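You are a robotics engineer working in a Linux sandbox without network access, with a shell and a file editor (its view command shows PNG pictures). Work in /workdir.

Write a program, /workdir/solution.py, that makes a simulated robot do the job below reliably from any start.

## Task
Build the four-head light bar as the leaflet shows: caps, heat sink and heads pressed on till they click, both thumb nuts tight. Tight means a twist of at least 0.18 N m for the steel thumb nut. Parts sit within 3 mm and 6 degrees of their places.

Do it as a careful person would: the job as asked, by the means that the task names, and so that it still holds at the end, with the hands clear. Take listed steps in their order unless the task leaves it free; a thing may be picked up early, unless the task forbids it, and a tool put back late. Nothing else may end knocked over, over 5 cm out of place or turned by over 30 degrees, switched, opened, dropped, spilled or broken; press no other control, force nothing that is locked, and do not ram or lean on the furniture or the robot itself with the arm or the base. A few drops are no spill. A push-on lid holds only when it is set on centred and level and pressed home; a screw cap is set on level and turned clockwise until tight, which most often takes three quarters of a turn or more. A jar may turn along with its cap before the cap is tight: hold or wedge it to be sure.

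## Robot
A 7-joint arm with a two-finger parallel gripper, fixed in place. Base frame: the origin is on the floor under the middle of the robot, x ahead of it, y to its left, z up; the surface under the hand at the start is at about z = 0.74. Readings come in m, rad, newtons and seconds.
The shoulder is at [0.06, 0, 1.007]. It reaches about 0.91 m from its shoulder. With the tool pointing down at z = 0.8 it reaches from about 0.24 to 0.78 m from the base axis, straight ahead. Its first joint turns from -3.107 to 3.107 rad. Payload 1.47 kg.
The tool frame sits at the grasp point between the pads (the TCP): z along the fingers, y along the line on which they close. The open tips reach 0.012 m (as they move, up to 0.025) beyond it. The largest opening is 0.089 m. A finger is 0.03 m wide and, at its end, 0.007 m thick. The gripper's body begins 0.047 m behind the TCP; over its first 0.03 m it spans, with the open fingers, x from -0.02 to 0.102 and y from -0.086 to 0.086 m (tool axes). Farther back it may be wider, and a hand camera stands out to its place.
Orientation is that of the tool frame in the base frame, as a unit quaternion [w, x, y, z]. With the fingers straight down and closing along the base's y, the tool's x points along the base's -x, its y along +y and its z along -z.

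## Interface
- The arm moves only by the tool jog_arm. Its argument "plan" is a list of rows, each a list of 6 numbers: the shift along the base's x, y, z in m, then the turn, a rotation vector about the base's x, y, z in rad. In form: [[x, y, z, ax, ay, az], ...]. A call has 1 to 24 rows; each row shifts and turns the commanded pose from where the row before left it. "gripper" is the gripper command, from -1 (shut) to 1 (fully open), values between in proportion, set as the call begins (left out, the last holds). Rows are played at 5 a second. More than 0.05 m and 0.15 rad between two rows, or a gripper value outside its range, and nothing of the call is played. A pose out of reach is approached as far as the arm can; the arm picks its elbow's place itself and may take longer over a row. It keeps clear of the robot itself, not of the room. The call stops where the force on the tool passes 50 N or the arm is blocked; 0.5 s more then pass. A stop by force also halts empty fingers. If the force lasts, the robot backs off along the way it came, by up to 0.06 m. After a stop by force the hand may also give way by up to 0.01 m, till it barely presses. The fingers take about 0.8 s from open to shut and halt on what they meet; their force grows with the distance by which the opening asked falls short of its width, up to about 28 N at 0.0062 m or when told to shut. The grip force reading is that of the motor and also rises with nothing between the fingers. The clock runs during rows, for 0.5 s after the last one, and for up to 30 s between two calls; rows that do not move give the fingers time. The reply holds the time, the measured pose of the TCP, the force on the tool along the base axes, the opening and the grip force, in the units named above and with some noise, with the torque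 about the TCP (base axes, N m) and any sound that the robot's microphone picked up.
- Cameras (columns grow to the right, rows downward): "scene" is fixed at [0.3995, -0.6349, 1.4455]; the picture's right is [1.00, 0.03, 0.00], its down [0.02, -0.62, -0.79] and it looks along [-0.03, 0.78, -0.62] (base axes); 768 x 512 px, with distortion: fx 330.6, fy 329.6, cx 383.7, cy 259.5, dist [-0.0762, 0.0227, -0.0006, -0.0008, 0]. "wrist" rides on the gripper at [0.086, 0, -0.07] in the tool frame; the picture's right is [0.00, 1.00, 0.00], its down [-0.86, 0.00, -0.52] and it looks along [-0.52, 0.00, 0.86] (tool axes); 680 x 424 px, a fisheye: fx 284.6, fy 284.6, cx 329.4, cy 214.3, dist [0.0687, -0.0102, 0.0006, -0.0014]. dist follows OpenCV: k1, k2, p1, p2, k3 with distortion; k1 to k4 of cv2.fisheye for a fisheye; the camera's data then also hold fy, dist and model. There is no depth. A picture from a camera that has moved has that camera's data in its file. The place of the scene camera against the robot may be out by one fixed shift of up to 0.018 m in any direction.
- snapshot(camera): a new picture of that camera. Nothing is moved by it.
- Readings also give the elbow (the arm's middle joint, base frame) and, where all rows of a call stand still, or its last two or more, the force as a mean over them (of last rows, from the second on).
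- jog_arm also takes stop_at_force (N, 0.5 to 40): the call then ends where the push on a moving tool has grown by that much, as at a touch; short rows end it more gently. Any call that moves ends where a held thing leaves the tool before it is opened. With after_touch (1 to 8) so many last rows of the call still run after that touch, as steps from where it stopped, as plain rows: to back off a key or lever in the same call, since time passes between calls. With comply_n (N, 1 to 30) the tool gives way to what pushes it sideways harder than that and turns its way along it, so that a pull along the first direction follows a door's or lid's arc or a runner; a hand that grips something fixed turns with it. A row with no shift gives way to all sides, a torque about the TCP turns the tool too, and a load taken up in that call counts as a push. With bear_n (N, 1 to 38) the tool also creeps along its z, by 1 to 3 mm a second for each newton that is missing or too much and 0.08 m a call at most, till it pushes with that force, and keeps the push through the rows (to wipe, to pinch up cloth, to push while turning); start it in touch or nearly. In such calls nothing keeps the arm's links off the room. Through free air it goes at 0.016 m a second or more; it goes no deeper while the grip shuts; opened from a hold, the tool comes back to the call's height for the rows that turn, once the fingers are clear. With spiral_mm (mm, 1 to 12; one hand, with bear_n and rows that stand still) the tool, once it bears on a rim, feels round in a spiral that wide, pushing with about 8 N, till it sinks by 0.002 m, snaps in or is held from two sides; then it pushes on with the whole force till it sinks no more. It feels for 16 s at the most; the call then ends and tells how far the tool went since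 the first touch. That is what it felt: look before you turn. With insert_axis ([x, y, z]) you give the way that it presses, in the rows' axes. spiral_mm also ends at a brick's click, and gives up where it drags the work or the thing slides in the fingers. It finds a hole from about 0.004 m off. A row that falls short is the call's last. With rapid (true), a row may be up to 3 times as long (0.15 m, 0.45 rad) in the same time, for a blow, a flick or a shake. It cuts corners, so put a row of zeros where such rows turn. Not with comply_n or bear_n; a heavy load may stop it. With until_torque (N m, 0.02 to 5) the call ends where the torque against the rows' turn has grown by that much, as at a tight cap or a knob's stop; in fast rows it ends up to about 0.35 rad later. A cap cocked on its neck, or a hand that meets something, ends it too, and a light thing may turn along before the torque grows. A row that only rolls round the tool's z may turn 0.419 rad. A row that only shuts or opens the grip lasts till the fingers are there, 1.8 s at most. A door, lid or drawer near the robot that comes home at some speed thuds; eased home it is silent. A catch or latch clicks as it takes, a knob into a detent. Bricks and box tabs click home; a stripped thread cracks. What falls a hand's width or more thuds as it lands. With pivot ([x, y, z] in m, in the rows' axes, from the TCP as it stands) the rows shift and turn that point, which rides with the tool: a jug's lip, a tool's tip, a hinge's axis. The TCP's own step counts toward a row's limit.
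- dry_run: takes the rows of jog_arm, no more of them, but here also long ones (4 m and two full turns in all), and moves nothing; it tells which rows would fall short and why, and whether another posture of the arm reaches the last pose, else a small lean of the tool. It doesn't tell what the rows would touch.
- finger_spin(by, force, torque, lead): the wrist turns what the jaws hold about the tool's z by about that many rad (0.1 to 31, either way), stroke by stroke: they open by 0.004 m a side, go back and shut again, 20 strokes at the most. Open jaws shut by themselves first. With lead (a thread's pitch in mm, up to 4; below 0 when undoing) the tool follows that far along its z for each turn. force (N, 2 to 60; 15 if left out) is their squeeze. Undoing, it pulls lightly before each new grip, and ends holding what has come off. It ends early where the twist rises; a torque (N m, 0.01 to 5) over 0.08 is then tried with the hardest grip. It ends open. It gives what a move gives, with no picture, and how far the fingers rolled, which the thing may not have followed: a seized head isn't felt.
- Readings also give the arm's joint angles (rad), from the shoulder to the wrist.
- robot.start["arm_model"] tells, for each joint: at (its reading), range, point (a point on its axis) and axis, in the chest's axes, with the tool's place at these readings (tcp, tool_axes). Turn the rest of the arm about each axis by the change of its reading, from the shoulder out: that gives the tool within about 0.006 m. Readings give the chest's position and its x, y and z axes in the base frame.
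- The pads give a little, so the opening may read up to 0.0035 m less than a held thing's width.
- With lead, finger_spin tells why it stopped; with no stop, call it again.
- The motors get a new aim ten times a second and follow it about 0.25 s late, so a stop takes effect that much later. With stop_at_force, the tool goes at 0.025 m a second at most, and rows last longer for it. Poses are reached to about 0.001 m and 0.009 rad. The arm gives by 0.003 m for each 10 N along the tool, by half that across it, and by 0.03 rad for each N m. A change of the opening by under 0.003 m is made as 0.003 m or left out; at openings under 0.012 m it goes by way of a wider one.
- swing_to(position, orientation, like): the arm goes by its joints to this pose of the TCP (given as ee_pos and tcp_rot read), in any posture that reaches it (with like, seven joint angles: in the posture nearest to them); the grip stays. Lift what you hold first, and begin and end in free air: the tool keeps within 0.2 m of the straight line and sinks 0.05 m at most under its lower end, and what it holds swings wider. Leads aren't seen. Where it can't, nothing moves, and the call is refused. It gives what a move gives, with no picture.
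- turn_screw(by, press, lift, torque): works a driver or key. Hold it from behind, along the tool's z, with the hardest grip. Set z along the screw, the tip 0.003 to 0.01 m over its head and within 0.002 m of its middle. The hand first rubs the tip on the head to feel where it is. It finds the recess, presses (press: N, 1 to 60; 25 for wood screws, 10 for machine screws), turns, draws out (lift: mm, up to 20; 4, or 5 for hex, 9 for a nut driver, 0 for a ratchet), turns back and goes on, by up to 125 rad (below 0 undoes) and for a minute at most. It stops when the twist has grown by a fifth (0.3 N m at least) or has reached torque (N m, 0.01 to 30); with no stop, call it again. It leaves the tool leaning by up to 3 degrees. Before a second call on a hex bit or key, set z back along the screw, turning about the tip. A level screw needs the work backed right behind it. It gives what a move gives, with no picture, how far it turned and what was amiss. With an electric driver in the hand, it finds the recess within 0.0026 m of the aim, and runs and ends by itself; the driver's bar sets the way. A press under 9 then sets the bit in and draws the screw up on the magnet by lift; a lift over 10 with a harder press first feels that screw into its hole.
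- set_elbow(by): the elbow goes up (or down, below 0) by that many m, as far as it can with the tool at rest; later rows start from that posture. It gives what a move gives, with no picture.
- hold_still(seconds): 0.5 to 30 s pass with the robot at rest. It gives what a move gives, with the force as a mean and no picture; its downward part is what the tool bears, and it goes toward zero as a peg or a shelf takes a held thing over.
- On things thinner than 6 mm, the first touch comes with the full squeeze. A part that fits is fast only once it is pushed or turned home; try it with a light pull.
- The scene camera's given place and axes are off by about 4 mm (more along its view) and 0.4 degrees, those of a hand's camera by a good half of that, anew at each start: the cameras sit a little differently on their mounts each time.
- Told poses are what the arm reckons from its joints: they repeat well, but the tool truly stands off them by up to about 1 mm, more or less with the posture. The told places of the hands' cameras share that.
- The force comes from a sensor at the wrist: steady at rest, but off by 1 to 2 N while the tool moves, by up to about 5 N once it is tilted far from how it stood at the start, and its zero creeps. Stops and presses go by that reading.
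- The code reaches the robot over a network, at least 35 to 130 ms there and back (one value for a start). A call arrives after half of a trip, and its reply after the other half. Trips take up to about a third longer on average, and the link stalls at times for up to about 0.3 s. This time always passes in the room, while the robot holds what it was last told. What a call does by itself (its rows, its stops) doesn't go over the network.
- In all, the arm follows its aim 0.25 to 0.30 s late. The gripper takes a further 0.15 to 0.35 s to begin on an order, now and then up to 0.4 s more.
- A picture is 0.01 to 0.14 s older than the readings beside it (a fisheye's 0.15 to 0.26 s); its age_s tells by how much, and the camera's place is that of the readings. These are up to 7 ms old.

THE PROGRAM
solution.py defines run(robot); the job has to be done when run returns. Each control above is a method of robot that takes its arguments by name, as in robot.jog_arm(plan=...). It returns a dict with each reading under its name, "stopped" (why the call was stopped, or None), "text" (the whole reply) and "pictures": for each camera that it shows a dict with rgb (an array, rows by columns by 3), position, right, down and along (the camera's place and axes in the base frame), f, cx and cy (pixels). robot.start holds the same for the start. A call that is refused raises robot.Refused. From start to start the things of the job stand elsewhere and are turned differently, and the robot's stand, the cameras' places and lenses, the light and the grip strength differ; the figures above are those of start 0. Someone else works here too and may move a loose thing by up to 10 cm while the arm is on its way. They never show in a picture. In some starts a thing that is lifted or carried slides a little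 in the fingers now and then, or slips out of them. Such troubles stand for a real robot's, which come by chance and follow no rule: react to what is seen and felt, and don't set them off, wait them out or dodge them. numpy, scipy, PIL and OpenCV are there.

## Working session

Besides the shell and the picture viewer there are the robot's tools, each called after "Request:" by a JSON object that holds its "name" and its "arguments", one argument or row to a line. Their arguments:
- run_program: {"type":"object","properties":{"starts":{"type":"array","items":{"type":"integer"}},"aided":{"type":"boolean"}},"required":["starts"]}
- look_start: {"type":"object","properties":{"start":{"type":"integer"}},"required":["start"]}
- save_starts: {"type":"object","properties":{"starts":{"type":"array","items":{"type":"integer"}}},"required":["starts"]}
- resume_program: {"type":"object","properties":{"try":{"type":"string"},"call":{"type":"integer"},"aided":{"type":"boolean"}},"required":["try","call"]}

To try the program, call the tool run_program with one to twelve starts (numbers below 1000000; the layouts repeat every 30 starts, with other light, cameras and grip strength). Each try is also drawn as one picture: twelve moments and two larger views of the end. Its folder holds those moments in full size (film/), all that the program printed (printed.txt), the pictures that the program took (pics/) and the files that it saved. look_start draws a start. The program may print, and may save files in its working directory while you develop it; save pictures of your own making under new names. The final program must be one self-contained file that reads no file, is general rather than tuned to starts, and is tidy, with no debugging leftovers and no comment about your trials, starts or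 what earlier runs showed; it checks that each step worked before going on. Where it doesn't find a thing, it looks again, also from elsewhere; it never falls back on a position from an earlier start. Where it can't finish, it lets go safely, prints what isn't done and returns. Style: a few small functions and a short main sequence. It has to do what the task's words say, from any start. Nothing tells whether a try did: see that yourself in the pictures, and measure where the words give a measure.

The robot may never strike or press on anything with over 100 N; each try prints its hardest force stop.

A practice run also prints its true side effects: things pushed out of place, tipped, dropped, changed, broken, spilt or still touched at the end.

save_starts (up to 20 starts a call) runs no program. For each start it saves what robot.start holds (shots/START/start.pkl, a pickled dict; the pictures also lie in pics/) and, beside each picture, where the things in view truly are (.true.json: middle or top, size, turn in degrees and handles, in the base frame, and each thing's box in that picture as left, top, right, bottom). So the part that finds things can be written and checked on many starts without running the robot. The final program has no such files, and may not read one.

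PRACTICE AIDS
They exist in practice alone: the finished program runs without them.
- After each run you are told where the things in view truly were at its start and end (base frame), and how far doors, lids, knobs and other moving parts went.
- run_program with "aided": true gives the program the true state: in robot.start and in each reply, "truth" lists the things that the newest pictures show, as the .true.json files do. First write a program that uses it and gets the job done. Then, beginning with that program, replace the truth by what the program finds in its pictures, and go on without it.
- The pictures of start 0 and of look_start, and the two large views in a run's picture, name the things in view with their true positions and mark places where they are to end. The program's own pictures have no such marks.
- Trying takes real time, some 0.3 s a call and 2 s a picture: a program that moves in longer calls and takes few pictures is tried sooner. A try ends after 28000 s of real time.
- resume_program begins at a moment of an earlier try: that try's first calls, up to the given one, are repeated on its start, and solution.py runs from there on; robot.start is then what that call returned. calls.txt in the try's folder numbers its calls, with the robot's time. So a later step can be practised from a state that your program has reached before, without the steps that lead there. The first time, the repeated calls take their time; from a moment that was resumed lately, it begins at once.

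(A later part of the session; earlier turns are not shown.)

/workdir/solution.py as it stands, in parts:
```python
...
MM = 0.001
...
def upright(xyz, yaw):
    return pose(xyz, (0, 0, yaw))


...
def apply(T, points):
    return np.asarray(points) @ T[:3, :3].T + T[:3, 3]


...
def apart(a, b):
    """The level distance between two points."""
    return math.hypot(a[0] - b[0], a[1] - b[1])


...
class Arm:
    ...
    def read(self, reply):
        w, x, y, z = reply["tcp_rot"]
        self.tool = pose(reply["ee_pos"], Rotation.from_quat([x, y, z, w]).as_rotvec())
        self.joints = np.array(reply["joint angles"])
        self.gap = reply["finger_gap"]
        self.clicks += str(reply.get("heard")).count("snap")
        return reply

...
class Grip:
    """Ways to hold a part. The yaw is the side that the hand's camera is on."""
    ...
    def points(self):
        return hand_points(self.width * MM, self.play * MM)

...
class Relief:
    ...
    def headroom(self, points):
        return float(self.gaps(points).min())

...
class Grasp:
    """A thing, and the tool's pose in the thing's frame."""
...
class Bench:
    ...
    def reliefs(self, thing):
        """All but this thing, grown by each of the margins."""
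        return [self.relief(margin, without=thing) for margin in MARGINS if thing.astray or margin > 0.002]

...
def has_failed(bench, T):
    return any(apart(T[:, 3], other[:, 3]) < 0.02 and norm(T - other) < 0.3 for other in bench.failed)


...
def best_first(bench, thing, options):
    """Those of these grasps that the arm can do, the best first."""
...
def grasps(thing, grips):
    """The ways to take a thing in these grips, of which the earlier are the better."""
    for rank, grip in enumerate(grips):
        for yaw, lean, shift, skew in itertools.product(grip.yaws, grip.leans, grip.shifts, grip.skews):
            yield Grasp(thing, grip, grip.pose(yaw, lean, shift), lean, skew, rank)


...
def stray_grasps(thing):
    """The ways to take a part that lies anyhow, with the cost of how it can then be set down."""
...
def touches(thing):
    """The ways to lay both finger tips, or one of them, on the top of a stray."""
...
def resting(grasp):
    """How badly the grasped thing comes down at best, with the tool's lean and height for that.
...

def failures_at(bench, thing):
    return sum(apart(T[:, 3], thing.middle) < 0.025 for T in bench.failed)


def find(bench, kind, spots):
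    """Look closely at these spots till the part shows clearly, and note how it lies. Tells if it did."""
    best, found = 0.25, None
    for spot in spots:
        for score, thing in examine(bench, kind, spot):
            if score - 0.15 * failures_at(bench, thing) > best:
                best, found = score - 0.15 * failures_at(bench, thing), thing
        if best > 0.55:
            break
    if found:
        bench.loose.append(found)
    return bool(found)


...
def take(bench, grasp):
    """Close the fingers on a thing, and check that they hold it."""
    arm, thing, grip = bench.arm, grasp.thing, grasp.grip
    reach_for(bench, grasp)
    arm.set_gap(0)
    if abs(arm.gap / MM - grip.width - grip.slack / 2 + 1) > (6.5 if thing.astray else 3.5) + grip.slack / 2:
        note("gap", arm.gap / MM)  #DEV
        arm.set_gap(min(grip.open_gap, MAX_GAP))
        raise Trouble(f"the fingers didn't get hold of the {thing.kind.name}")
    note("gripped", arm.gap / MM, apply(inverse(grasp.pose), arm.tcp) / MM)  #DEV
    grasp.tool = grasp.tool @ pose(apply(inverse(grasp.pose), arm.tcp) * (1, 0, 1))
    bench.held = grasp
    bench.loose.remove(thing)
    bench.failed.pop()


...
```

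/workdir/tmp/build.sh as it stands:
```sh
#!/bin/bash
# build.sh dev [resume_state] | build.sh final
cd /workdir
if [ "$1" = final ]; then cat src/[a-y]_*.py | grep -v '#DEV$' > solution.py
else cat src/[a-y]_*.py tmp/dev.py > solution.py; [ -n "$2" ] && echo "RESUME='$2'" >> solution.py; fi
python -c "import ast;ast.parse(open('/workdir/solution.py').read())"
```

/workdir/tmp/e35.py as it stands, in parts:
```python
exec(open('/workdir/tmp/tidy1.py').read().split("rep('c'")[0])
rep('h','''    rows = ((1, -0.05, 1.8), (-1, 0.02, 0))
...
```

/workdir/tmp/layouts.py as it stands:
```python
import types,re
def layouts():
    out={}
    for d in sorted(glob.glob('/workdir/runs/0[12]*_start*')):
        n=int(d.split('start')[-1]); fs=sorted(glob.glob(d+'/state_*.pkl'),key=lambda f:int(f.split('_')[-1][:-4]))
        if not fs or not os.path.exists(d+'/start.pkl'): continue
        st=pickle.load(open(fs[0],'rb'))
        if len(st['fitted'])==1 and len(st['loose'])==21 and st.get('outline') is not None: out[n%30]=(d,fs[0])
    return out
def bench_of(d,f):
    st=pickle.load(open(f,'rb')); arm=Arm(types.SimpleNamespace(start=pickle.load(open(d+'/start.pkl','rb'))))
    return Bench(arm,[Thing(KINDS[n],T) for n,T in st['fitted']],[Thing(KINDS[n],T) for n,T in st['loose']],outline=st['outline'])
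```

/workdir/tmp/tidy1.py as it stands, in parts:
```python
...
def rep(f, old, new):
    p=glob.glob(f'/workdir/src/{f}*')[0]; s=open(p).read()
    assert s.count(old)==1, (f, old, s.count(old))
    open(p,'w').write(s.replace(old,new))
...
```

```bash
cd /workdir && cat src/g_plan.py
```

```text
# ---------------------------------------------------------------- planning

# Room round the hand, and the cost of having no more. The least is only for getting at a stray.
MARGINS = {0.008: 0.0, 0.005: 0.4, 0.0025: 1.2, 0.001: 5.0}


@dataclass
class Grasp:
    """A thing, and the tool's pose in the thing's frame."""
    thing: Thing
    grip: Grip
    tool: np.ndarray
    lean: float = 0.0
    skew: float = 0.0
    cost: float = 0.0
    slide: float = 0.0          # how far the thing has slid down in the fingers

    @property
    def pose(self):
        """The tool's pose before the fingers close."""
        return turned_about(self.thing.middle, self.skew * UP) @ self.thing.pose @ self.tool


@dataclass
class Bench:
    """What is known of the bench, and the arm that works at it."""
    arm: Arm
    fitted: list                    # the bar and what is on it
    loose: list = field(default_factory=list)
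    held: Grasp = None
    outline: np.ndarray = None
    surveys: int = 0
    failed: list = field(default_factory=list)      # tool poses at which a grasp didn't work

    @property
    def bar(self):
        return self.fitted[0].pose

    @property
    def things(self):
        return self.fitted + self.loose

    @property
    def due(self):
        """The kind of each part that is still to be fitted, in the leaflet's order."""
        return [kind for kind in PARTS for _ in self.free_places(kind)]

    @property
    def ceiling(self):
        """A height that is safely over everything but the leaflet."""
        return max(s[:, 2].max() for s in solids_of(t for t in self.things if t.kind is not LEAFLET)) + 0.025

    @property
    def carried(self):
        """The held thing, where it is now."""
        grasp = self.held
        return Thing(grasp.thing.kind, shifted(self.arm.tool @ inverse(grasp.tool), -grasp.slide * UP))

    def free_places(self, kind):
        taken = [apply(inverse(self.bar), t.pose[:3, 3]) / MM for t in self.fitted if t.kind is kind]
        return [place for place in kind.seat.places if all(apart(place, other) > 10 for other in taken)]

    def relief(self, margin, without=None):
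        return Relief(self.bar, solids_of(t for t in self.things if t is not without), margin)

    def reliefs(self, thing):
        """All but this thing, grown by each of the margins."""
        return [self.relief(margin, without=thing) for margin in MARGINS if thing.astray or margin > 0.002]

    def body(self):
        """Points on the hand and on what it holds, with some room for that to slide, in the tool frame."""
        if not self.held:
            return hand_points(MAX_GAP - 0.07, 0.035)
        thing = self.carried
        skins = apply(thing.pose, np.vstack([skin(solid, 0.008) for solid in thing.kind.solids])) - 0.01 * UP
        return np.vstack([hand_points(self.held.grip.width * MM), apply(inverse(self.arm.tool), skins)])

    def inland(self, point):
        """How far a point is from the bench's edge."""
        return cv2.pointPolygonTest(self.outline, (float(point[0]), float(point[1])), True)


def crowding(reliefs, points):
    """The cost of having the hand's points this near to other things."""
    return next((cost for relief, cost in zip(reliefs, MARGINS.values())
                 if relief.headroom(points) > 0.0008), math.inf)


def reachable(bench, T, relief):
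    """Whether the arm gets to T without touching anything, and can lift a thing from there."""
    joints = bench.arm.posture(T)
    return (joints is not None and relief.headroom(bench.arm.forearm(joints)) > 0
            and bench.arm.posture(shifted(T, (bench.ceiling - BENCH_Z) * UP)) is not None)


def has_failed(bench, T):
    return any(apart(T[:, 3], other[:, 3]) < 0.02 and norm(T - other) < 0.3 for other in bench.failed)


def awkwardness(bench, grasp, reliefs):
    """A cost that grows with the tool's roll and with what is in its way or its sight."""
    T, points = grasp.pose, grasp.grip.points
    if any(reliefs[-1].headroom(apply(T, points[::stride])) < 0 for stride in (31, 1)) or has_failed(bench, T):
        return math.inf
    hidden = reliefs[2].hides(grasp.thing.middle + 0.01 * UP, apply(T, bench.arm.camera[:3, 3]) + 0.1 * UP)
    return crowding(reliefs, apply(T, points)) + hidden + 0.1 * abs(bench.arm.polar(T)[5])


def best_first(bench, thing, options):
    """Those of these grasps that the arm can do, the best first."""
    reliefs = bench.reliefs(thing)
    queue = sorted((grasp.cost + abs(grasp.lean) + grasp.lean ** 2 + abs(grasp.skew), index, False, grasp)
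                   for index, grasp in enumerate(options))
    while queue and queue[0][0] < math.inf:
        cost, index, weighed, grasp = heapq.heappop(queue)
        if not weighed:
            heapq.heappush(queue, (cost + awkwardness(bench, grasp, reliefs), index, True, grasp))
        elif reachable(bench, grasp.pose, reliefs[1]):
            grasp.cost = cost
            yield grasp


def grasps(thing, grips):
    """The ways to take a thing in these grips, of which the earlier are the better."""
    for rank, grip in enumerate(grips):
        for yaw, lean, shift, skew in itertools.product(grip.yaws, grip.leans, grip.shifts, grip.skews):
            yield Grasp(thing, grip, grip.pose(yaw, lean, shift), lean, skew, rank)


def crossings(thing):
    """Tool poses in a stray's frame, near to fingers down, that close across its core.

    Each is at a point by which the core can be held, and comes with the width there and a cost."""
    core, up = thing.kind.core, thing.pose[2, :3]
    half = np.ptp(core, axis=0) / 2
    flats = half * (bool(thing.kind.period), bool(thing.kind.period), 1)
    sides = [(math.cos(yaw), math.sin(yaw), 0) for yaw in (turns(4) if thing.kind.period else ANY)]
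    for across in np.array([*sides, UP, -UP]):
        if abs(across @ up) < 0.55:
            level = np.cross(up, across) / norm(np.cross(up, across))
            axes = np.c_[level, across, np.cross(level, across)]
            offsets = np.array([(0, 0, 0), (0.6, 0, 0), (-0.6, 0, 0), (0, 0, -0.6)]) @ axes.T * flats
            for offset in np.unique(np.round(offsets / 0.003), axis=0) * 0.003:
                T = pose(core.mean(0) + offset)
                T[:3, :3] = axes
                yield T, 2 * norm(half * across), 2 * abs(across @ up) + norm(offset / half)


def skewings(thing, across):
    """Turns of the fingers away from this line across a stray, each with how much wider it is then."""
    corners, across = np.vstack(thing.solids), thing.pose[:3, :3] @ across
    yield 0.0, 0
    for skew in np.arange(-4, 5) / 5 * (abs(across[2]) < 0.15):
        slack = round((np.ptp(corners @ apply(upright((0, 0, 0), skew), across)) - np.ptp(corners @ across)) / MM)
        if slack > 0:
            yield skew, slack


def stray_grasps(thing):
    """The ways to take a part that lies anyhow, with the cost of how it can then be set down."""
    kind = thing.kind
    if thing.pose[2, 2] > 0.8:
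        for grasp in grasps(thing, kind.grips + kind.other_grips):
            yield replace(grasp, cost=grasp.cost + 2)
    points = np.vstack([skin(solid) for solid in kind.solids]) if kind.period else kind.core
    for T, width, cost in crossings(thing):
        grips = [(Grip(round(width / MM, 1), play=play + slack / 2, slack=slack), skew, 3 * bool(skew) + 5 / play)
                 for (skew, slack), play in itertools.product(skewings(thing, T[:3, 1]), (8, 4, 2))]
        for lean, along, depth in itertools.product(LEANS, (0, 6, -6, 12, -12), (8, 4, 2)):
            tool = T @ pose(turn=(0, lean, 0)) @ pose((along * MM, 0, depth * MM - tip_depth(width)))
            x, y, z = apply(inverse(tool), points).T
            in_the_way = (abs(x) < 0.017) & (abs(y) > width / 2 + 0.0012) & (z < tip_depth(width) + 0.002)
            if not in_the_way.any() and z.min() > -0.04:
                total = cost + 0.02 * abs(along) + 2 / depth + resting(Grasp(thing, grips[0][0], tool, lean))[0]
                yield from (Grasp(thing, grip, tool, lean, skew, total + extra)
                            for grip, skew, extra in grips if not skew or grip.open_gap < MAX_GAP)


def touches(thing):
    """The ways to lay both finger tips, or one of them, on the top of a stray."""
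    top = inverse(thing.pose) @ pose((*thing.middle[:2], np.vstack(thing.solids)[:, 2].max()))
    for opening, side in ((0, 0), *itertools.product((25, 45, 70), (-1, 1))):
        grip = Grip(opening, play=0, drags=True)
        for yaw, lean, shift in itertools.product(ANY, LEANS[:5], (0, 10, -10)):
            tool = top @ grip.pose(yaw, lean, shift) @ pose((0, side * (opening / 2 + 3.5) * MM, 0))
            yield Grasp(thing, grip, tool, lean, cost=abs(side) + 2 * abs(lean) + 0.05 * abs(shift))


def fitting_grasp(bench, things):
    """The best grasp in which one of these things can be fitted straight away, or None."""
    options = [next(best_first(bench, thing, grasps(thing, thing.kind.grips)), None)
               for thing in things if thing.pose[2, 2] > 0.8 or thing.kind is COVER]
    return min(filter(None, options), key=lambda grasp: grasp.cost, default=None)


def free_spots(bench, thing):
    """Places on the bench within easy reach that have room for the thing, the best first."""
    points = apply(bench.bar, list(itertools.product(*(np.arange(*span, 0.025) for span in AREA.T), [0])))
    radius, spots = radius_of(thing.kind.solids), []
    for point, room in zip(points, bench.relief(0, without=thing).room(points, 0, 0)):
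        spare = min(room, bench.inland(point) - 0.02) - radius
        out = apart(point, bench.arm.shoulder)
        if spare > 0.012 and 0.36 < out < 0.72:
            cost = abs(apart(point, thing.middle) - 0.2) - 10 * min(spare, 0.06) + 20 * max(0, out - 0.66)
            spots.append((cost, point))
    return [point for _, point in sorted(spots, key=lambda spot: spot[0])]


def roomier_spots(bench, thing):
    """Places near a stray that have more room round them: the best on its own level first, then lower ones."""
    relief, level = bench.relief(0, without=thing), np.vstack(thing.solids)[:, 2].min() - bench.bar[2, 3]
    far, yaw = np.array([(0, 0), *itertools.product((0.012, 0.025, 0.04, 0.06, 0.09, 0.14), turns(48))]).T
    spots = thing.middle + np.c_[far * np.cos(yaw), far * np.sin(yaw), 0 * far]
    for step_down in (0.01, 0.05):
        worth = np.minimum(relief.room(spots, level - step_down, level + 0.003), 0.05) - 0.03 * far
        yield from (spots[i] for i in np.argsort(-worth)
                    if worth[i] > worth[0] + 0.002 and bench.inland(spots[i]) > 0.06)


def resting(grasp):
    """How badly the grasped thing comes down at best, with the tool's lean and height for that.

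    It should stand upright, or else lie on a face, and fall no further than it must."""
    kind, leans = grasp.thing.kind, np.arange(-9, 27) / 20
    ups = np.c_[np.sin(leans), 0 * leans, -np.cos(leans)]
    part = (ups @ apply(inverse(grasp.tool), np.vstack(kind.solids)).T).min(1)
    hand = (ups @ np.vstack(fingers(FINGER, grasp.grip.width * MM) + PALM).T).min(1) - MM
    tilts = np.arccos(np.clip(ups @ grasp.tool[2, :3], -1, 1))
    topples_at = math.atan2(*np.ptp(kind.core, axis=0)[::2])
    costs = (3 * np.round(tilts / (TURN / 4)) + 4 * (wrap(tilts, TURN / 4) / topples_at) ** 2
             + np.maximum(0, part - hand) / 0.005 + 0.5 * abs(leans - grasp.lean))
    best = costs.argmin()
    return costs[best], leans[best], -min(part[best], hand[best])


def setting(grasp):
    """The tool's pose that brings the grasped thing down at the origin.

    The camera is toward x, unless the thing comes to lie: then the thing's top is."""
    _, lean, height = resting(grasp)
    T = pointing_down(height * UP, 0, lean)
    rest = T @ inverse(grasp.tool)
    turn = -math.atan2(rest[1, 2], rest[0, 2]) if rest[2, 2] < 0.7 else 0
    return upright((0, 0, 0), turn) @ shifted(T, apply(rest, grasp.thing.kind.middle) * (-1, -1, 0))


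def parking(bench, grasp):
    """A tool pose for putting the grasped thing down where it can then be taken on, or None."""
    thing, down, onward = grasp.thing, setting(grasp), grasp.thing.kind.grips[0]
    reliefs = bench.reliefs(thing)
    again = [down @ inverse(grasp.tool) @ onward.pose(yaw, onward.leans[0], onward.shifts[0])
             for yaw in onward.yaws[::1 + len(onward.yaws) // 8]]

    def suits(T, grip):
        return (not has_failed(bench, T) and crowding(reliefs, apply(T, grip.points)) < 1
                and reachable(bench, T, reliefs[0]))

    for spot in free_spots(bench, thing)[:150]:
        for roll in (0, 0.5, -0.5, 1, -1, 1.6, -1.6, 2.3, -2.3):
            frame = upright(spot, bench.arm.polar(pose(spot))[0] + roll)
            goal = frame @ down
            if suits(goal, grasp.grip) and (thing.astray or any(suits(frame @ T, onward) for T in again)):
                return goal
    return None


def dragging(bench, grasp):
    """A shift that draws the thing under the finger tips straight to a better place, or None."""
    thing, hand = grasp.thing, apply(grasp.pose, grasp.grip.points) - 0.002 * UP
    reliefs = bench.reliefs(thing)
    body = apply(thing.pose, skin(thing.kind.solids[0])) + MM * UP
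    if thing.astray:
        body += 0.5 * (thing.middle - body)
    for spot in (roomier_spots if thing.astray else free_spots)(bench, thing):
        shifts = np.linspace(0, (spot - thing.middle) * (1, 1, 0), 24)[1:]
        if (all(reliefs[-1].headroom(points + shift) > 0 for points in (body, hand) for shift in shifts)
                and all(reachable(bench, shifted(grasp.pose, shift), reliefs[1]) for shift in shifts[::-4])):
            return shifts[-1]
    return None


def parking_grasp(bench, things):
    """A grasp in which one of these things, or else one that is in their way, can be moved; or None."""
    def distance(other):
        return min((apart(other.middle, thing.middle) for thing in things), default=math.inf)

    near = [t for t in bench.loose if t.kind in SMALL_PARTS and t not in things and distance(t) < 0.1]
    for thing in things + sorted(near, key=distance):
        ways = [stray_grasps(thing), touches(thing)] if thing.astray else [grasps(thing, thing.kind.other_grips)]
        for options, count in zip(ways, (6, 60)):
            for grasp in itertools.islice(best_first(bench, thing, options), count):
                if (dragging if grasp.grip.drags else parking)(bench, grasp) is not None:
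                    return grasp
    return None


def seat_pose(bar, grasp, place, height):
    """The pose of a grasped part over its place, turned so that the camera is behind the bar."""
    kind = grasp.thing.kind
    spare = wrap(TURN / 4 - kind.seat.yaw - yaw_of(grasp.tool))
    turn = round(spare / kind.period) * kind.period if kind.period else spare
    return bar @ upright(MM * np.array([*place, height]), kind.seat.yaw + turn)


def cheapest_way(cost, start, end):
    """The cells on the cheapest way over a grid of costs."""
    steps = [step for step in itertools.product((-1, 0, 1), repeat=2) if any(step)]
    total = np.full(cost.shape, math.inf)
    total[end] = 0
    for _ in range(sum(cost.shape)):
        total = np.min([total] + [np.roll(total, step, (0, 1)) + norm(step) * cost for step in steps], 0)
    way = [start]
    while way[-1] != end:
        way.append(min((tuple(np.add(way[-1], step) % cost.shape) for step in steps), key=total.__getitem__))
    return way + [end]


def route(bench, start, end):
    """Points from start to end that keep over the bare bench where they can."""
    half = bench.held.grip.width * MM / 2
    near, far = (bench.relief(half + margin).heights[::10, ::10] for margin in (0.035, 0.07))
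    heights = np.maximum(near, far - 0.06)
    rows, columns = np.indices(heights.shape)
    points = apply(bench.bar, 10 * MM * np.stack([columns, rows, 0 * rows], -1) + (*Relief.LOW, 0))

    def distances(point):
        return np.linalg.norm((points - point)[..., :2], axis=-1)

    near_edge = np.apply_along_axis(bench.inland, -1, points) < 0.06
    hard_to_reach = abs(distances(bench.arm.shoulder) - 0.49) > 0.19
    cost = 1 + heights / 0.015 + 20 * (near_edge | hard_to_reach)
    ends = [np.unravel_index(distances(point).argmin(), heights.shape) for point in (start, end)]
    way = np.array([points[cell] for cell in cheapest_way(cost, *ends)])
    way = ndimage.gaussian_filter1d(way, 2, axis=0, mode="nearest")
    return way + np.linspace(start - way[0], end - way[-1], len(way))


def low_path(bench, goal):
    """Tool poses that lift the held thing and bring it over the goal, just clear of all on the way."""
    arm, relief, body = bench.arm, bench.relief(0.012), bench.body()
    way = route(bench, arm.tcp, goal[:3, 3])[:, :2]
    run = np.r_[0, np.cumsum(np.linalg.norm(np.diff(way, axis=0), axis=1) + 1e-9)]
    first, last = arm.polar(arm.tool)[3:], arm.polar(goal)[3:]
    shares = np.linspace(0, 1, 2 + int(max(run[-1] / 0.018, norm(last - first) / 0.1)))
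    places = np.transpose([np.interp(shares * run[-1], run, column) for column in way.T])
    poses = [arm.from_polar(*arm.polar(pose((x, y, 0)))[:3], *(first + share * (last - first)))
             for (x, y), share in zip(places, shares)]
    needed = np.array([0.012 - relief.headroom(apply(T, body)) for T in poses])
    needed[[0, -1]] = np.maximum(needed[[0, -1]], (arm.tcp[2], goal[2, 3]))
    index = np.arange(len(poses))
    heights = (needed - 0.014 * np.maximum(0, abs(index[:, None] - index) - 1)).max(1)
    return [shifted(T, height * UP) for T, height in zip(poses, heights)]
```

```bash
cd /workdir && export OMP_NUM_THREADS=1 OPENBLAS_NUM_THREADS=1 && cp -r src tmp/src_v9 && cat > tmp/fix9.py <<'EOF'
exec(open('/workdir/tmp/tidy1.py').read().split("rep('c'")[0])
rep('h', '''def failures_at(bench, thing):
    return sum(apart(T[:, 3], thing.middle) < 0.025 for T in bench.failed)


''', '')
rep('g', '''def awkwardness(''', '''def failures_at(bench, thing):
    return sum(apart(T[:, 3], thing.middle) < 0.025 for T in bench.failed)


def awkwardness(''')
rep('h', '''            if score - 0.15 * failures_at(bench, thing) > best:
                best, found = score - 0.15 * failures_at(bench, thing), thing
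''', '''            score *= max(0.55, 0.8 ** failures_at(bench, thing))
            if score > best:
                best, found = score, thing
''')
rep('g', '''    for thing in things + sorted(near, key=distance):
        ways = [stray_grasps(thing), touches(thing)] if thing.astray else [grasps(thing, thing.kind.other_grips)]
        for options, count in zip(ways, (6, 60)):
            for grasp in itertools.islice(best_first(bench, thing, options), count):
                if (dragging if grasp.grip.drags else parking)(bench, grasp) is not None:
                    return grasp
    return None
''', '''    movable = things + sorted(near, key=distance)
    ways = [(t, stray_grasps(t) if t.astray else grasps(t, t.kind.other_grips), 6) for t in movable]
    ways += [(t, touches(t), 60) for t in movable if t.astray and failures_at(bench, t) < 4]
    for thing, options, count in ways:
        for grasp in itertools.islice(best_first(bench, thing, options), count):
            if (dragging if grasp.grip.drags else parking)(bench, grasp) is not None:
                return grasp
    return None
''')
rep('g', '''    if any(reliefs[-1].headroom(apply(T, points[::stride])) < 0 for stride in (31, 1)) or has_failed(bench, T):
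''', '''    if any(reliefs[-1].headroom(apply(T, points[::step])) < 0 for step in (31, 1)) or has_failed(bench, T):
''')
rep('g', '''        slack = round((np.ptp(corners @ apply(upright((0, 0, 0), skew), across)) - np.ptp(corners @ across)) / MM)
''', '''        askew = apply(upright((0, 0, 0), skew), across)
        slack = round((np.ptp(corners @ askew) - np.ptp(corners @ across)) / MM)
''')
rep('g', '''        grips = [(Grip(round(width / MM, 1), play=play + slack / 2, slack=slack), skew, 3 * bool(skew) + 5 / play)
''', '''        plain = Grip(round(width / MM, 1))
        grips = [(Grip(plain.width, play=play + slack / 2, slack=slack), skew, 3 * bool(skew) + 5 / play)
''')
rep('g', '''resting(Grasp(thing, grips[0][0], tool, lean))[0]''', '''resting(Grasp(thing, plain, tool, lean))[0]''')
rep('g', '''    """Places near a stray that have more room round them: the best on its own level first, then lower ones."""''',
 '''    """Places near a stray with more room round them: the best on its own level first, then lower ones."""''')
rep('h', '''    if abs(arm.gap / MM - grip.width - grip.slack / 2 + 1) > (6.5 if thing.astray else 3.5) + grip.slack / 2:
''', '''    tolerance = (6.5 if thing.astray else 3.5) + grip.slack / 2
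    if abs(arm.gap / MM - grip.width - grip.slack / 2 + 1) > tolerance:
''')
EOF
python tmp/fix9.py; bash tmp/build.sh final; awk 'length>110 {print NR": "$0}' solution.py; python tmp/unused.py; python -c "import solution"; grep -n "note(\|checkpoint\|truth\|DEV\|open(" solution.py; sed -n '/^class Grip/,/^class /p' solution.py | head -50
```

```text
never loaded: ['_', '__init__', '__post_init__']
undefined: ['trouble']
class Grip:
    """Ways to hold a part. The yaw is the side that the hand's camera is on."""
    width: float
    tip: float = 0              # the fingers' lowest corner over the part's foot
    yaws: tuple = (0,)
    leans: tuple = (0,)
    shifts: tuple = (0,)        # of the fingers toward the camera's side
    skews: tuple = (0,)         # turns by which closing fingers bring the part square to them
    play: float = 7             # room for each finger as it comes down
    corner: float = 12          # how far toward their lower corner leaning fingers hold it
    slack: float = 0            # how much wider it is for as long as it stays askew
    drags: bool = False         # the finger tips don't close on it, but bear on its top

    def pose(self, yaw, lean=0.0, shift=0.0):
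        """The tool's pose in the part's frame."""
        along = min(self.corner, 40 * abs(lean))
        height = self.tip + (15 - along) * abs(math.sin(lean))
        return (upright((0, 0, 0), yaw) @ pointing_down((MM * shift, 0, MM * height), 0, lean)
                @ pose((MM * along * np.sign(lean), 0, -tip_depth(self.width * MM))))

    @property
    def points(self):
        return hand_points(self.width * MM, self.play * MM)

    @property
    def open_gap(self):
        return (self.width + 2 * self.play) * MM


@dataclass
class Seat:
```

```bash
cd /workdir && cat tmp/p4.py; sed -n 1,400p solution.py | head -330
```

```text
import sys; argv=sys.argv; sys.argv=['','']
exec(open('/workdir/tmp/mc.py').read())
def one(a):
    run,call,name=a
    v=shot(run,call); arm=Arm(types.SimpleNamespace(start=pickle.load(open(f"/workdir/runs/{run}/start.pkl",'rb'))))
    b=Bench(arm,v.fitted,v.loose,outline=v.s['state']['outline']); th=[t for t in b.loose if t.kind.name==name]
    g=fitting_grasp(b,[t for t in th if not t.astray]) or parking_grasp(b,th)
    return run,[describe(b,t) for t in th],g and (g.thing.kind.name,g.grip,g.lean,g.skew,g.cost)
with Pool(2) as p:
    for r in p.map(one,[('024_start251',380,'sleeve'),('024_start254',290,'sleeve'),('024_start256',370,'cap')]): print(str(r)[:420])
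import heapq
import itertools
import math
from collections import Counter
from dataclasses import dataclass, field, replace
from functools import cached_property, lru_cache, reduce

import cv2
import numpy as np
from scipy import ndimage
from scipy.spatial import ConvexHull
from scipy.spatial.transform import Rotation

MM = 0.001
TURN = 2 * math.pi
UP = np.array([0.0, 0.0, 1.0])
FINGERS_DOWN = np.diag([-1.0, 1.0, -1.0, 1.0])


class Trouble(Exception):
    """A step did not work out."""


# ---------------------------------------------------------------- geometry

def pose(xyz=(0, 0, 0), turn=(0, 0, 0)):
    """A 4x4 pose from a place and a rotation vector."""
    T = np.eye(4)
    T[:3, :3] = cv2.Rodrigues(np.array(turn, float))[0]
    T[:3, 3] = xyz
    return T


def upright(xyz, yaw):
    return pose(xyz, (0, 0, yaw))


def shifted(T, shift):
    return pose(shift) @ T


def turned_about(point, turn):
    return pose(point, turn) @ pose(-np.asarray(point))


def inverse(T):
    return np.linalg.inv(T)


def apply(T, points):
    return np.asarray(points) @ T[:3, :3].T + T[:3, 3]


def yaw_of(T):
    return math.atan2(T[1, 0], T[0, 0])


def lean_of(T):
    return math.acos(min(1.0, abs(T[2, 2])))


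def turn_between(A, B):
    return Rotation.from_matrix(B[:3, :3] @ A[:3, :3].T).as_rotvec()


def wrap(angle, period=TURN):
    return (angle + period / 2) % period - period / 2


def norm(v):
    return float(np.linalg.norm(v))


def apart(a, b):
    """The level distance between two points."""
    return math.hypot(a[0] - b[0], a[1] - b[1])


def prism(corners, z0, z1):
    """The vertices, in m, of an upright convex prism that is given in mm."""
    return MM * np.array([(x, y, z) for z in sorted({z0, z1}) for x, y in corners], float)


def cylinder(diameter, z0, z1, x=0.0, y=0.0, sides=32):
    angles = np.arange(sides) * TURN / sides
    return prism(diameter / 2 * np.c_[np.cos(angles), np.sin(angles)] + (x, y), z0, z1)


def box(length, width, z0, z1, x=0.0, y=0.0, bevel=0.0):
    a, b = length / 2, width / 2
    corners = {(sx * (a - dx) + x, sy * (b - dy) + y)
               for sx in (-1, 1) for sy in (-1, 1) for dx, dy in ((bevel, 0), (0, bevel))}
    return prism(sorted(corners), z0, z1)


# ---------------------------------------------------------------- pictures

CHANNELS = dict(bright=(1 / 3,) * 3, dark=(-1 / 3,) * 3, blue=(-1.5, 0, 1.5), brown=(1, 0, -1),
                red=(1, -1, 0), grey=(1, -2, 1))


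class View:
    """A picture from the wrist's fisheye camera, with the pose that it was taken from."""

    def __init__(self, picture, mount=np.eye(4), in_front=()):
        self.told = np.eye(4)
        self.told[:3] = np.c_[picture["right"], picture["down"], picture["along"],
                              picture["position"]]
        self.focal = np.array([picture["f"], picture["fy"]])
        self.middle = np.array([picture["cx"], picture["cy"]])
        self.dist = picture["dist"]
        self.rgb = picture["rgb"]
        self.size = np.array(self.rgb.shape[1::-1])
        self.remount(mount)
        self.free = self.lit_area() & ~self.mask_of(in_front, grow=4)

    def remount(self, mount):
        self.pose = self.told @ mount
        self.eye = self.pose[:3, 3]

    def lit_area(self):
        u, v = np.meshgrid(*[np.arange(n) for n in self.size])
        inside = (np.minimum(u, v) > 2) & (u < self.size[0] - 3) & (v < self.size[1] - 3)
        return inside & (np.hypot(u - self.size[0] / 2, v - self.size[1] / 2) < 0.46 * self.size[0])

    def stretch(self, angle):
        k, a2 = self.dist, angle * angle
        return 1 + a2 * (k[0] + a2 * (k[1] + a2 * (k[2] + a2 * k[3])))

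    def project(self, points):
        local = (points - self.eye) @ self.pose[:3, :3]
        off = np.hypot(local[..., 0], local[..., 1]) + 1e-12
        angle = np.minimum(np.arctan2(off, local[..., 2]), 1.6)
        return local[..., :2] * (angle * self.stretch(angle) / off)[..., None] * self.focal + self.middle

    def clarity(self, points):
        """Greater for points that are seen from near by and from straight above."""
        rel = self.eye - points
        square = (rel * rel).sum(-1)
        return np.maximum(rel[..., 2], 0) ** 4 / square ** 3

    @lru_cache(maxsize=8)
    def channel(self, name):
        return cv2.GaussianBlur(self.rgb @ np.float32(CHANNELS[name]), (0, 0), 0.7)

    @cached_property
    def stuff(self):
        """Images from 0 to 1 of what is wood, and of what is neither wood nor the green bench."""
        level = np.log(cv2.GaussianBlur(self.rgb.astype(np.float32), (0, 0), 0.7) + 12)
        tint = level[..., 1:2] - level[..., ::2]
        green = self.free & (tint.sum(-1) > 0.35) & (tint.min(-1) > 0) & (level[..., 1] > 4)
        if green.sum() < 500:
            return dict.fromkeys(("wood", "part"), np.full(green.shape, np.nan, np.float16))
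        bench = np.median(tint[green], 0)
        wood = np.clip(((tint - bench) @ (-1, 1) - 0.3) / 0.2, 0, 1)
        other_tint = (np.linalg.norm(tint - bench, axis=-1) / norm(bench) - 0.3) / 0.4
        darker = (np.median(level[..., 1][green]) - level[..., 1] - 0.6) / 0.3
        part = np.clip(np.maximum(other_tint, darker), 0, 1) * (1 - wood)
        return dict(wood=np.float16(wood), part=np.float16(part))

    def lines(self):
        """The picture's thinned edges as complex numbers: their clearness, at twice their direction."""
        level = np.log(cv2.GaussianBlur(self.rgb.astype(np.float32), (0, 0), 0.8) + 40)
        slopes = cv2.Sobel(level, -1, 1, 0) + 1j * cv2.Sobel(level, -1, 0, 1)
        doubled = (slopes ** 2).sum(-1)
        steep, across = np.sqrt(abs(doubled)), np.angle(doubled) / 2
        step = np.stack([np.cos(across), np.sin(across)], -1)
        pixels = np.stack(np.meshgrid(*map(np.arange, self.size)), -1, dtype=np.float32)
        ridge = (steep >= self.sample(steep, pixels + step)) & (steep >= self.sample(steep, pixels - step))
        clear = np.clip(steep / max(0.35, 3 * np.median(steep[self.free])) - 0.7, 0, 1)
        return -np.exp(2j * across) * clear * ridge * self.free

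    @cached_property
    def mottled(self):
        """An image from 0 to 1 of where there is a fine pattern, such as a field of pins."""
        grey = self.channel("bright")
        fine = abs(np.log((grey + 40) / (cv2.medianBlur(np.uint8(grey + 0.5), 7) + 40.0)))
        return np.float16(np.clip(ndimage.grey_opening(ndimage.gaussian_filter(fine, 2), 9) / 0.03 - 1, 0, 1))

    def sample(self, image, pixels):
        return ndimage.map_coordinates(image, [pixels[..., 1], pixels[..., 0]], order=1,
                                       output=np.float32)

    def sees(self, points):
        return self.sample(self.free.view(np.uint8), self.project(points)) > 0.99

    def outline(self, solid):
        """Points on a convex solid's silhouette, their pixels and outward directions there."""
        rel = solid - self.eye
        axes = FINGERS_DOWN[:3, :3] if rel[:, 2].max() < -0.02 else self.pose[:3, :3]
        local = rel @ axes
        flat = (local[:, :2] / np.maximum(local[:, 2:], 1e-3)).astype(np.float32)
        ring = solid[cv2.convexHull(flat, returnPoints=False)[:, 0]]
        ring = np.vstack([ring, ring[:1]])
        run = np.r_[0, np.cumsum(np.linalg.norm(np.diff(self.project(ring), axis=0), axis=1))]
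        marks = np.linspace(0, run[-1], int(np.clip(run[-1] / 2, 12, 300)), endpoint=False)
        points = np.stack([np.interp(marks, run, ring[:, i]) for i in range(3)], 1)
        pixels = self.project(points)
        along = np.roll(pixels, -1, 0) - np.roll(pixels, 1, 0)
        outward = along[:, ::-1] * (1, -1) / (np.linalg.norm(along, axis=1, keepdims=True) + 1e-9)
        return points, pixels, outward

    def paint(self, outlines, grow=0):
        mask = np.zeros(self.size[::-1], np.uint8)
        for pixels in outlines:
            cv2.fillPoly(mask, [np.round(pixels * 8).astype(np.int32)], 1, shift=3)
        if grow:
            mask = cv2.dilate(mask, np.ones((2 * grow + 1,) * 2, np.uint8))
        return mask > 0

    def mask_of(self, solids, grow=0):
        return self.paint([self.outline(solid)[1] for solid in solids], grow)


@dataclass
class Patch:
    """Convex solids whose common outline is stronger in one colour channel than what surrounds it."""
    channel: str
    solids: list
    hidden_by: list = field(default_factory=list)
    weight: float = 1.0


@dataclass
class Edges:
    """Points of a model's outline, in its frame, with the pixels at which a picture shows them."""
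    view: View
    points: np.ndarray
    pixels: np.ndarray
    outward: np.ndarray
    strength: np.ndarray
    weight: np.ndarray
    bloom: np.ndarray

    def misses(self, T, bloom=0.0):
        shown = self.view.project(apply(T, self.points))
        return ((shown - self.pixels) * self.outward).sum(1) + bloom * self.bloom


def strongest_step(view, image, pixels, outward, reach):
    """Where the image falls most steeply along each outward direction, and how clearly."""
    steps = np.arange(-reach - 1, reach + 1.01, 0.5)
    values = view.sample(image, pixels[:, None] + steps[:, None] * outward[:, None])
    fall = values[:, :-2] - values[:, 2:]
    steps = steps[1:-1]
    best = (fall * np.exp(-0.5 * (steps / reach) ** 2))[:, 1:-1].argmax(1) + 1
    before, peak, after = (fall[np.arange(len(best)), best + i] for i in (-1, 0, 1))
    bend = np.minimum(before - 2 * peak + after, -1e-3)
    offset = steps[best] + 0.5 * np.clip(0.5 * (before - after) / bend, -2, 2)
    return pixels + offset[:, None] * outward, np.clip((peak - 3) / 9, 0, 1)


def find_edges(view, patches, T, reach):
    rows = []
    for patch in patches:
        outlines = [view.outline(apply(T, solid)) for solid in patch.solids]
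        points, pixels, outward = (np.concatenate(part) for part in zip(*outlines))
        closed = ~view.free | view.mask_of([apply(T, s) for s in patch.hidden_by], grow=2)
        covered = closed | view.paint([o[1] for o in outlines])
        keep = view.sample((~closed).view(np.uint8), pixels) > 0.99
        keep &= view.sample((~covered).view(np.uint8), pixels + 2.5 * outward) > 0.5
        found, strength = strongest_step(view, view.channel(patch.channel), pixels[keep],
                                         outward[keep], reach)
        bloom = {"bright": 1.0, "dark": -1.0}.get(patch.channel, 0.0)
        rows.append((apply(inverse(T), points[keep]), found, outward[keep], strength,
                     np.full(len(found), patch.weight), np.full(len(found), bloom)))
    return Edges(view, *(np.concatenate(part) for part in zip(*rows)))


def solve(misses, weights, spread, scale):
    """Robust least squares for small corrections, each expected within its spread of zero."""
    x = np.zeros(len(spread))
    base = misses(x)
    slopes = np.stack([(misses(1e-3 * s * e) - base) / 1e-3
                       for s, e in zip(spread, np.eye(len(x)))], 1)
    for _ in range(8):
        weight = weights / (1 + ((base + slopes @ x) / scale) ** 2) ** 2
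        x = np.linalg.solve(slopes.T * weight @ slopes + np.eye(len(x)), -slopes.T * weight @ base)
    return x * spread


# ---------------------------------------------------------------- the arm

MAX_GAP = 0.089
STILL = [0.0] * 6
# Width, thickness and the stretch from the tip, in mm, of the pieces of a finger and its links.
FINGER = ((30, 7.5, 0, 6), (30, 15.3, 6, 41), (31, 20, 41, 46), (31, 26, 46, 52), (31, 42, 52, 100))
FINGER_AS_SEEN = ((31, 7.5, 0, 14), (31, 13, 12, 42), (26, 24, 42, 54), (24, 42, 54, 95))
PALM = [box(58, 104, -77, -47, x=9), box(76, 104, -170, -77), box(84, 84, -290, -170),
        box(80, 44, -125, -47, x=62), box(22, 54, -126, -87, x=-45)]
PALM_AS_SEEN = [box(44, 104, -60, -47), box(76, 104, -80, -60)]


def tip_depth(gap):
    """How far the finger tips reach beyond the TCP at this opening."""
    return math.sqrt(0.055 ** 2 - (gap / 2 - 0.009) ** 2) - 0.030


def fingers(pieces, gap, play=0.0):
    """Boxes round the fingers in the tool frame, over all that they sweep if they open by play."""
    tip, half, play = tip_depth(gap) / MM, gap / 2 / MM, play / MM
    return [box(wide, thick + play, tip - high, tip - low, y=side * (half + (thick + play) / 2))
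            for side in (-1, 1) for wide, thick, low, high in pieces]


def skin(solid, spacing=0.0045):
    """Points all over the faces of the box round a solid."""
    low, high = solid.min(0), solid.max(0)
    axes = [np.linspace(a, b, math.ceil((b - a) / spacing) + 1) for a, b in zip(low, high)]
    points = np.stack(np.meshgrid(*axes), -1).reshape(-1, 3)
    return points[((points == low) | (points == high)).any(1)]


@lru_cache(maxsize=256)
def hand_points(gap, play=0.0):
    return np.vstack([skin(s) for s in fingers(FINGER, gap, play)] + [skin(s, 0.008) for s in PALM])


def step_between(A, B):
    return np.r_[B[:3, 3] - A[:3, 3], turn_between(A, B)]


def pointing_down(xyz, yaw, lean=0.0):
    """A tool pose with the camera on the side that yaw gives, the fingers leaning toward it."""
    return upright(xyz, yaw + math.pi) @ FINGERS_DOWN @ pose(turn=(0, lean, 0))


class Arm:
    """The robot's readings and its moves, by poses instead of rows."""
```

```bash
cd /workdir && export OMP_NUM_THREADS=1 OPENBLAS_NUM_THREADS=1 && head -12 tmp/mc.py; time timeout 150 python tmp/p4.py; bash tmp/build.sh final; grep -c DEV solution.py
```

```text
exec(open('/workdir/tmp/lib.py').read()); exec(open('/workdir/tmp/layouts.py').read())
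import time
from multiprocessing import Pool
L=pickle.load(open('/workdir/tmp/L.pkl','rb')) if os.path.exists('/workdir/tmp/L.pkl') else layouts()
pickle.dump(L,open('/workdir/tmp/L.pkl','wb'))
def staged(k,kind,n=0):
    b=bench_of(*L[k])
    for other in PARTS[:PARTS.index(kind)]:
        b.loose=[t for t in b.loose if t.kind is not other]
        b.fitted+=[Thing(other,b.bar@upright(MM*np.array([*p,other.seat.home-other.seat.thread]),other.seat.yaw)) for p in other.seat.places]
    b.fitted+=[Thing(kind,b.bar@upright(MM*np.array([*p,kind.seat.home-kind.seat.thread]),kind.seat.yaw)) for p in kind.seat.places[:n]]
    b.loose=[t for t in b.loose if t.kind not in SMALL_PARTS]
('024_start251', ['sleeve [-51, -72, 6] tilt90 ax64 d0.52'], ('sleeve', Grip(width=15.0, tip=0, yaws=(0,), leans=(0,), shifts=(0,), skews=(0,), play=9.0, corner=12, slack=10, drags=False), 1.0, np.float64(0.4), np.float64(12.195486888704881)))
('024_start254', ['sleeve [-143, -106, 14] tilt89 ax150 d0.42'], ('sleeve', Grip(width=15.0, tip=0, yaws=(0,), leans=(0,), shifts=(0,), skews=(0,), play=8.0, corner=12, slack=0, drags=False), 0.45, 0.0, np.float64(5.624302646916702)))
('024_start256', ['cap [-154, -111, 13] tilt0 ax104 d0.37'], ('cap', Grip(width=14, tip=4, yaws=(0.0, 0.2617993877991494, 0.5235987755982988, 0.7853981633974483, 1.0471975511965976, 1.3089969389957472, 1.5707963267948966, 1.832595714594046, 2.0943951023931953, 2.356194490192345, 2.6179938779914944, 2.8797932657906435, 3.141592653589793, 3.4033920413889427, 3.665191429188092, 3.926990816987241, 4.1887902047863905, 4.4
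0
real	0m22.738s
user	0m27.654s
sys	0m0.549s
```

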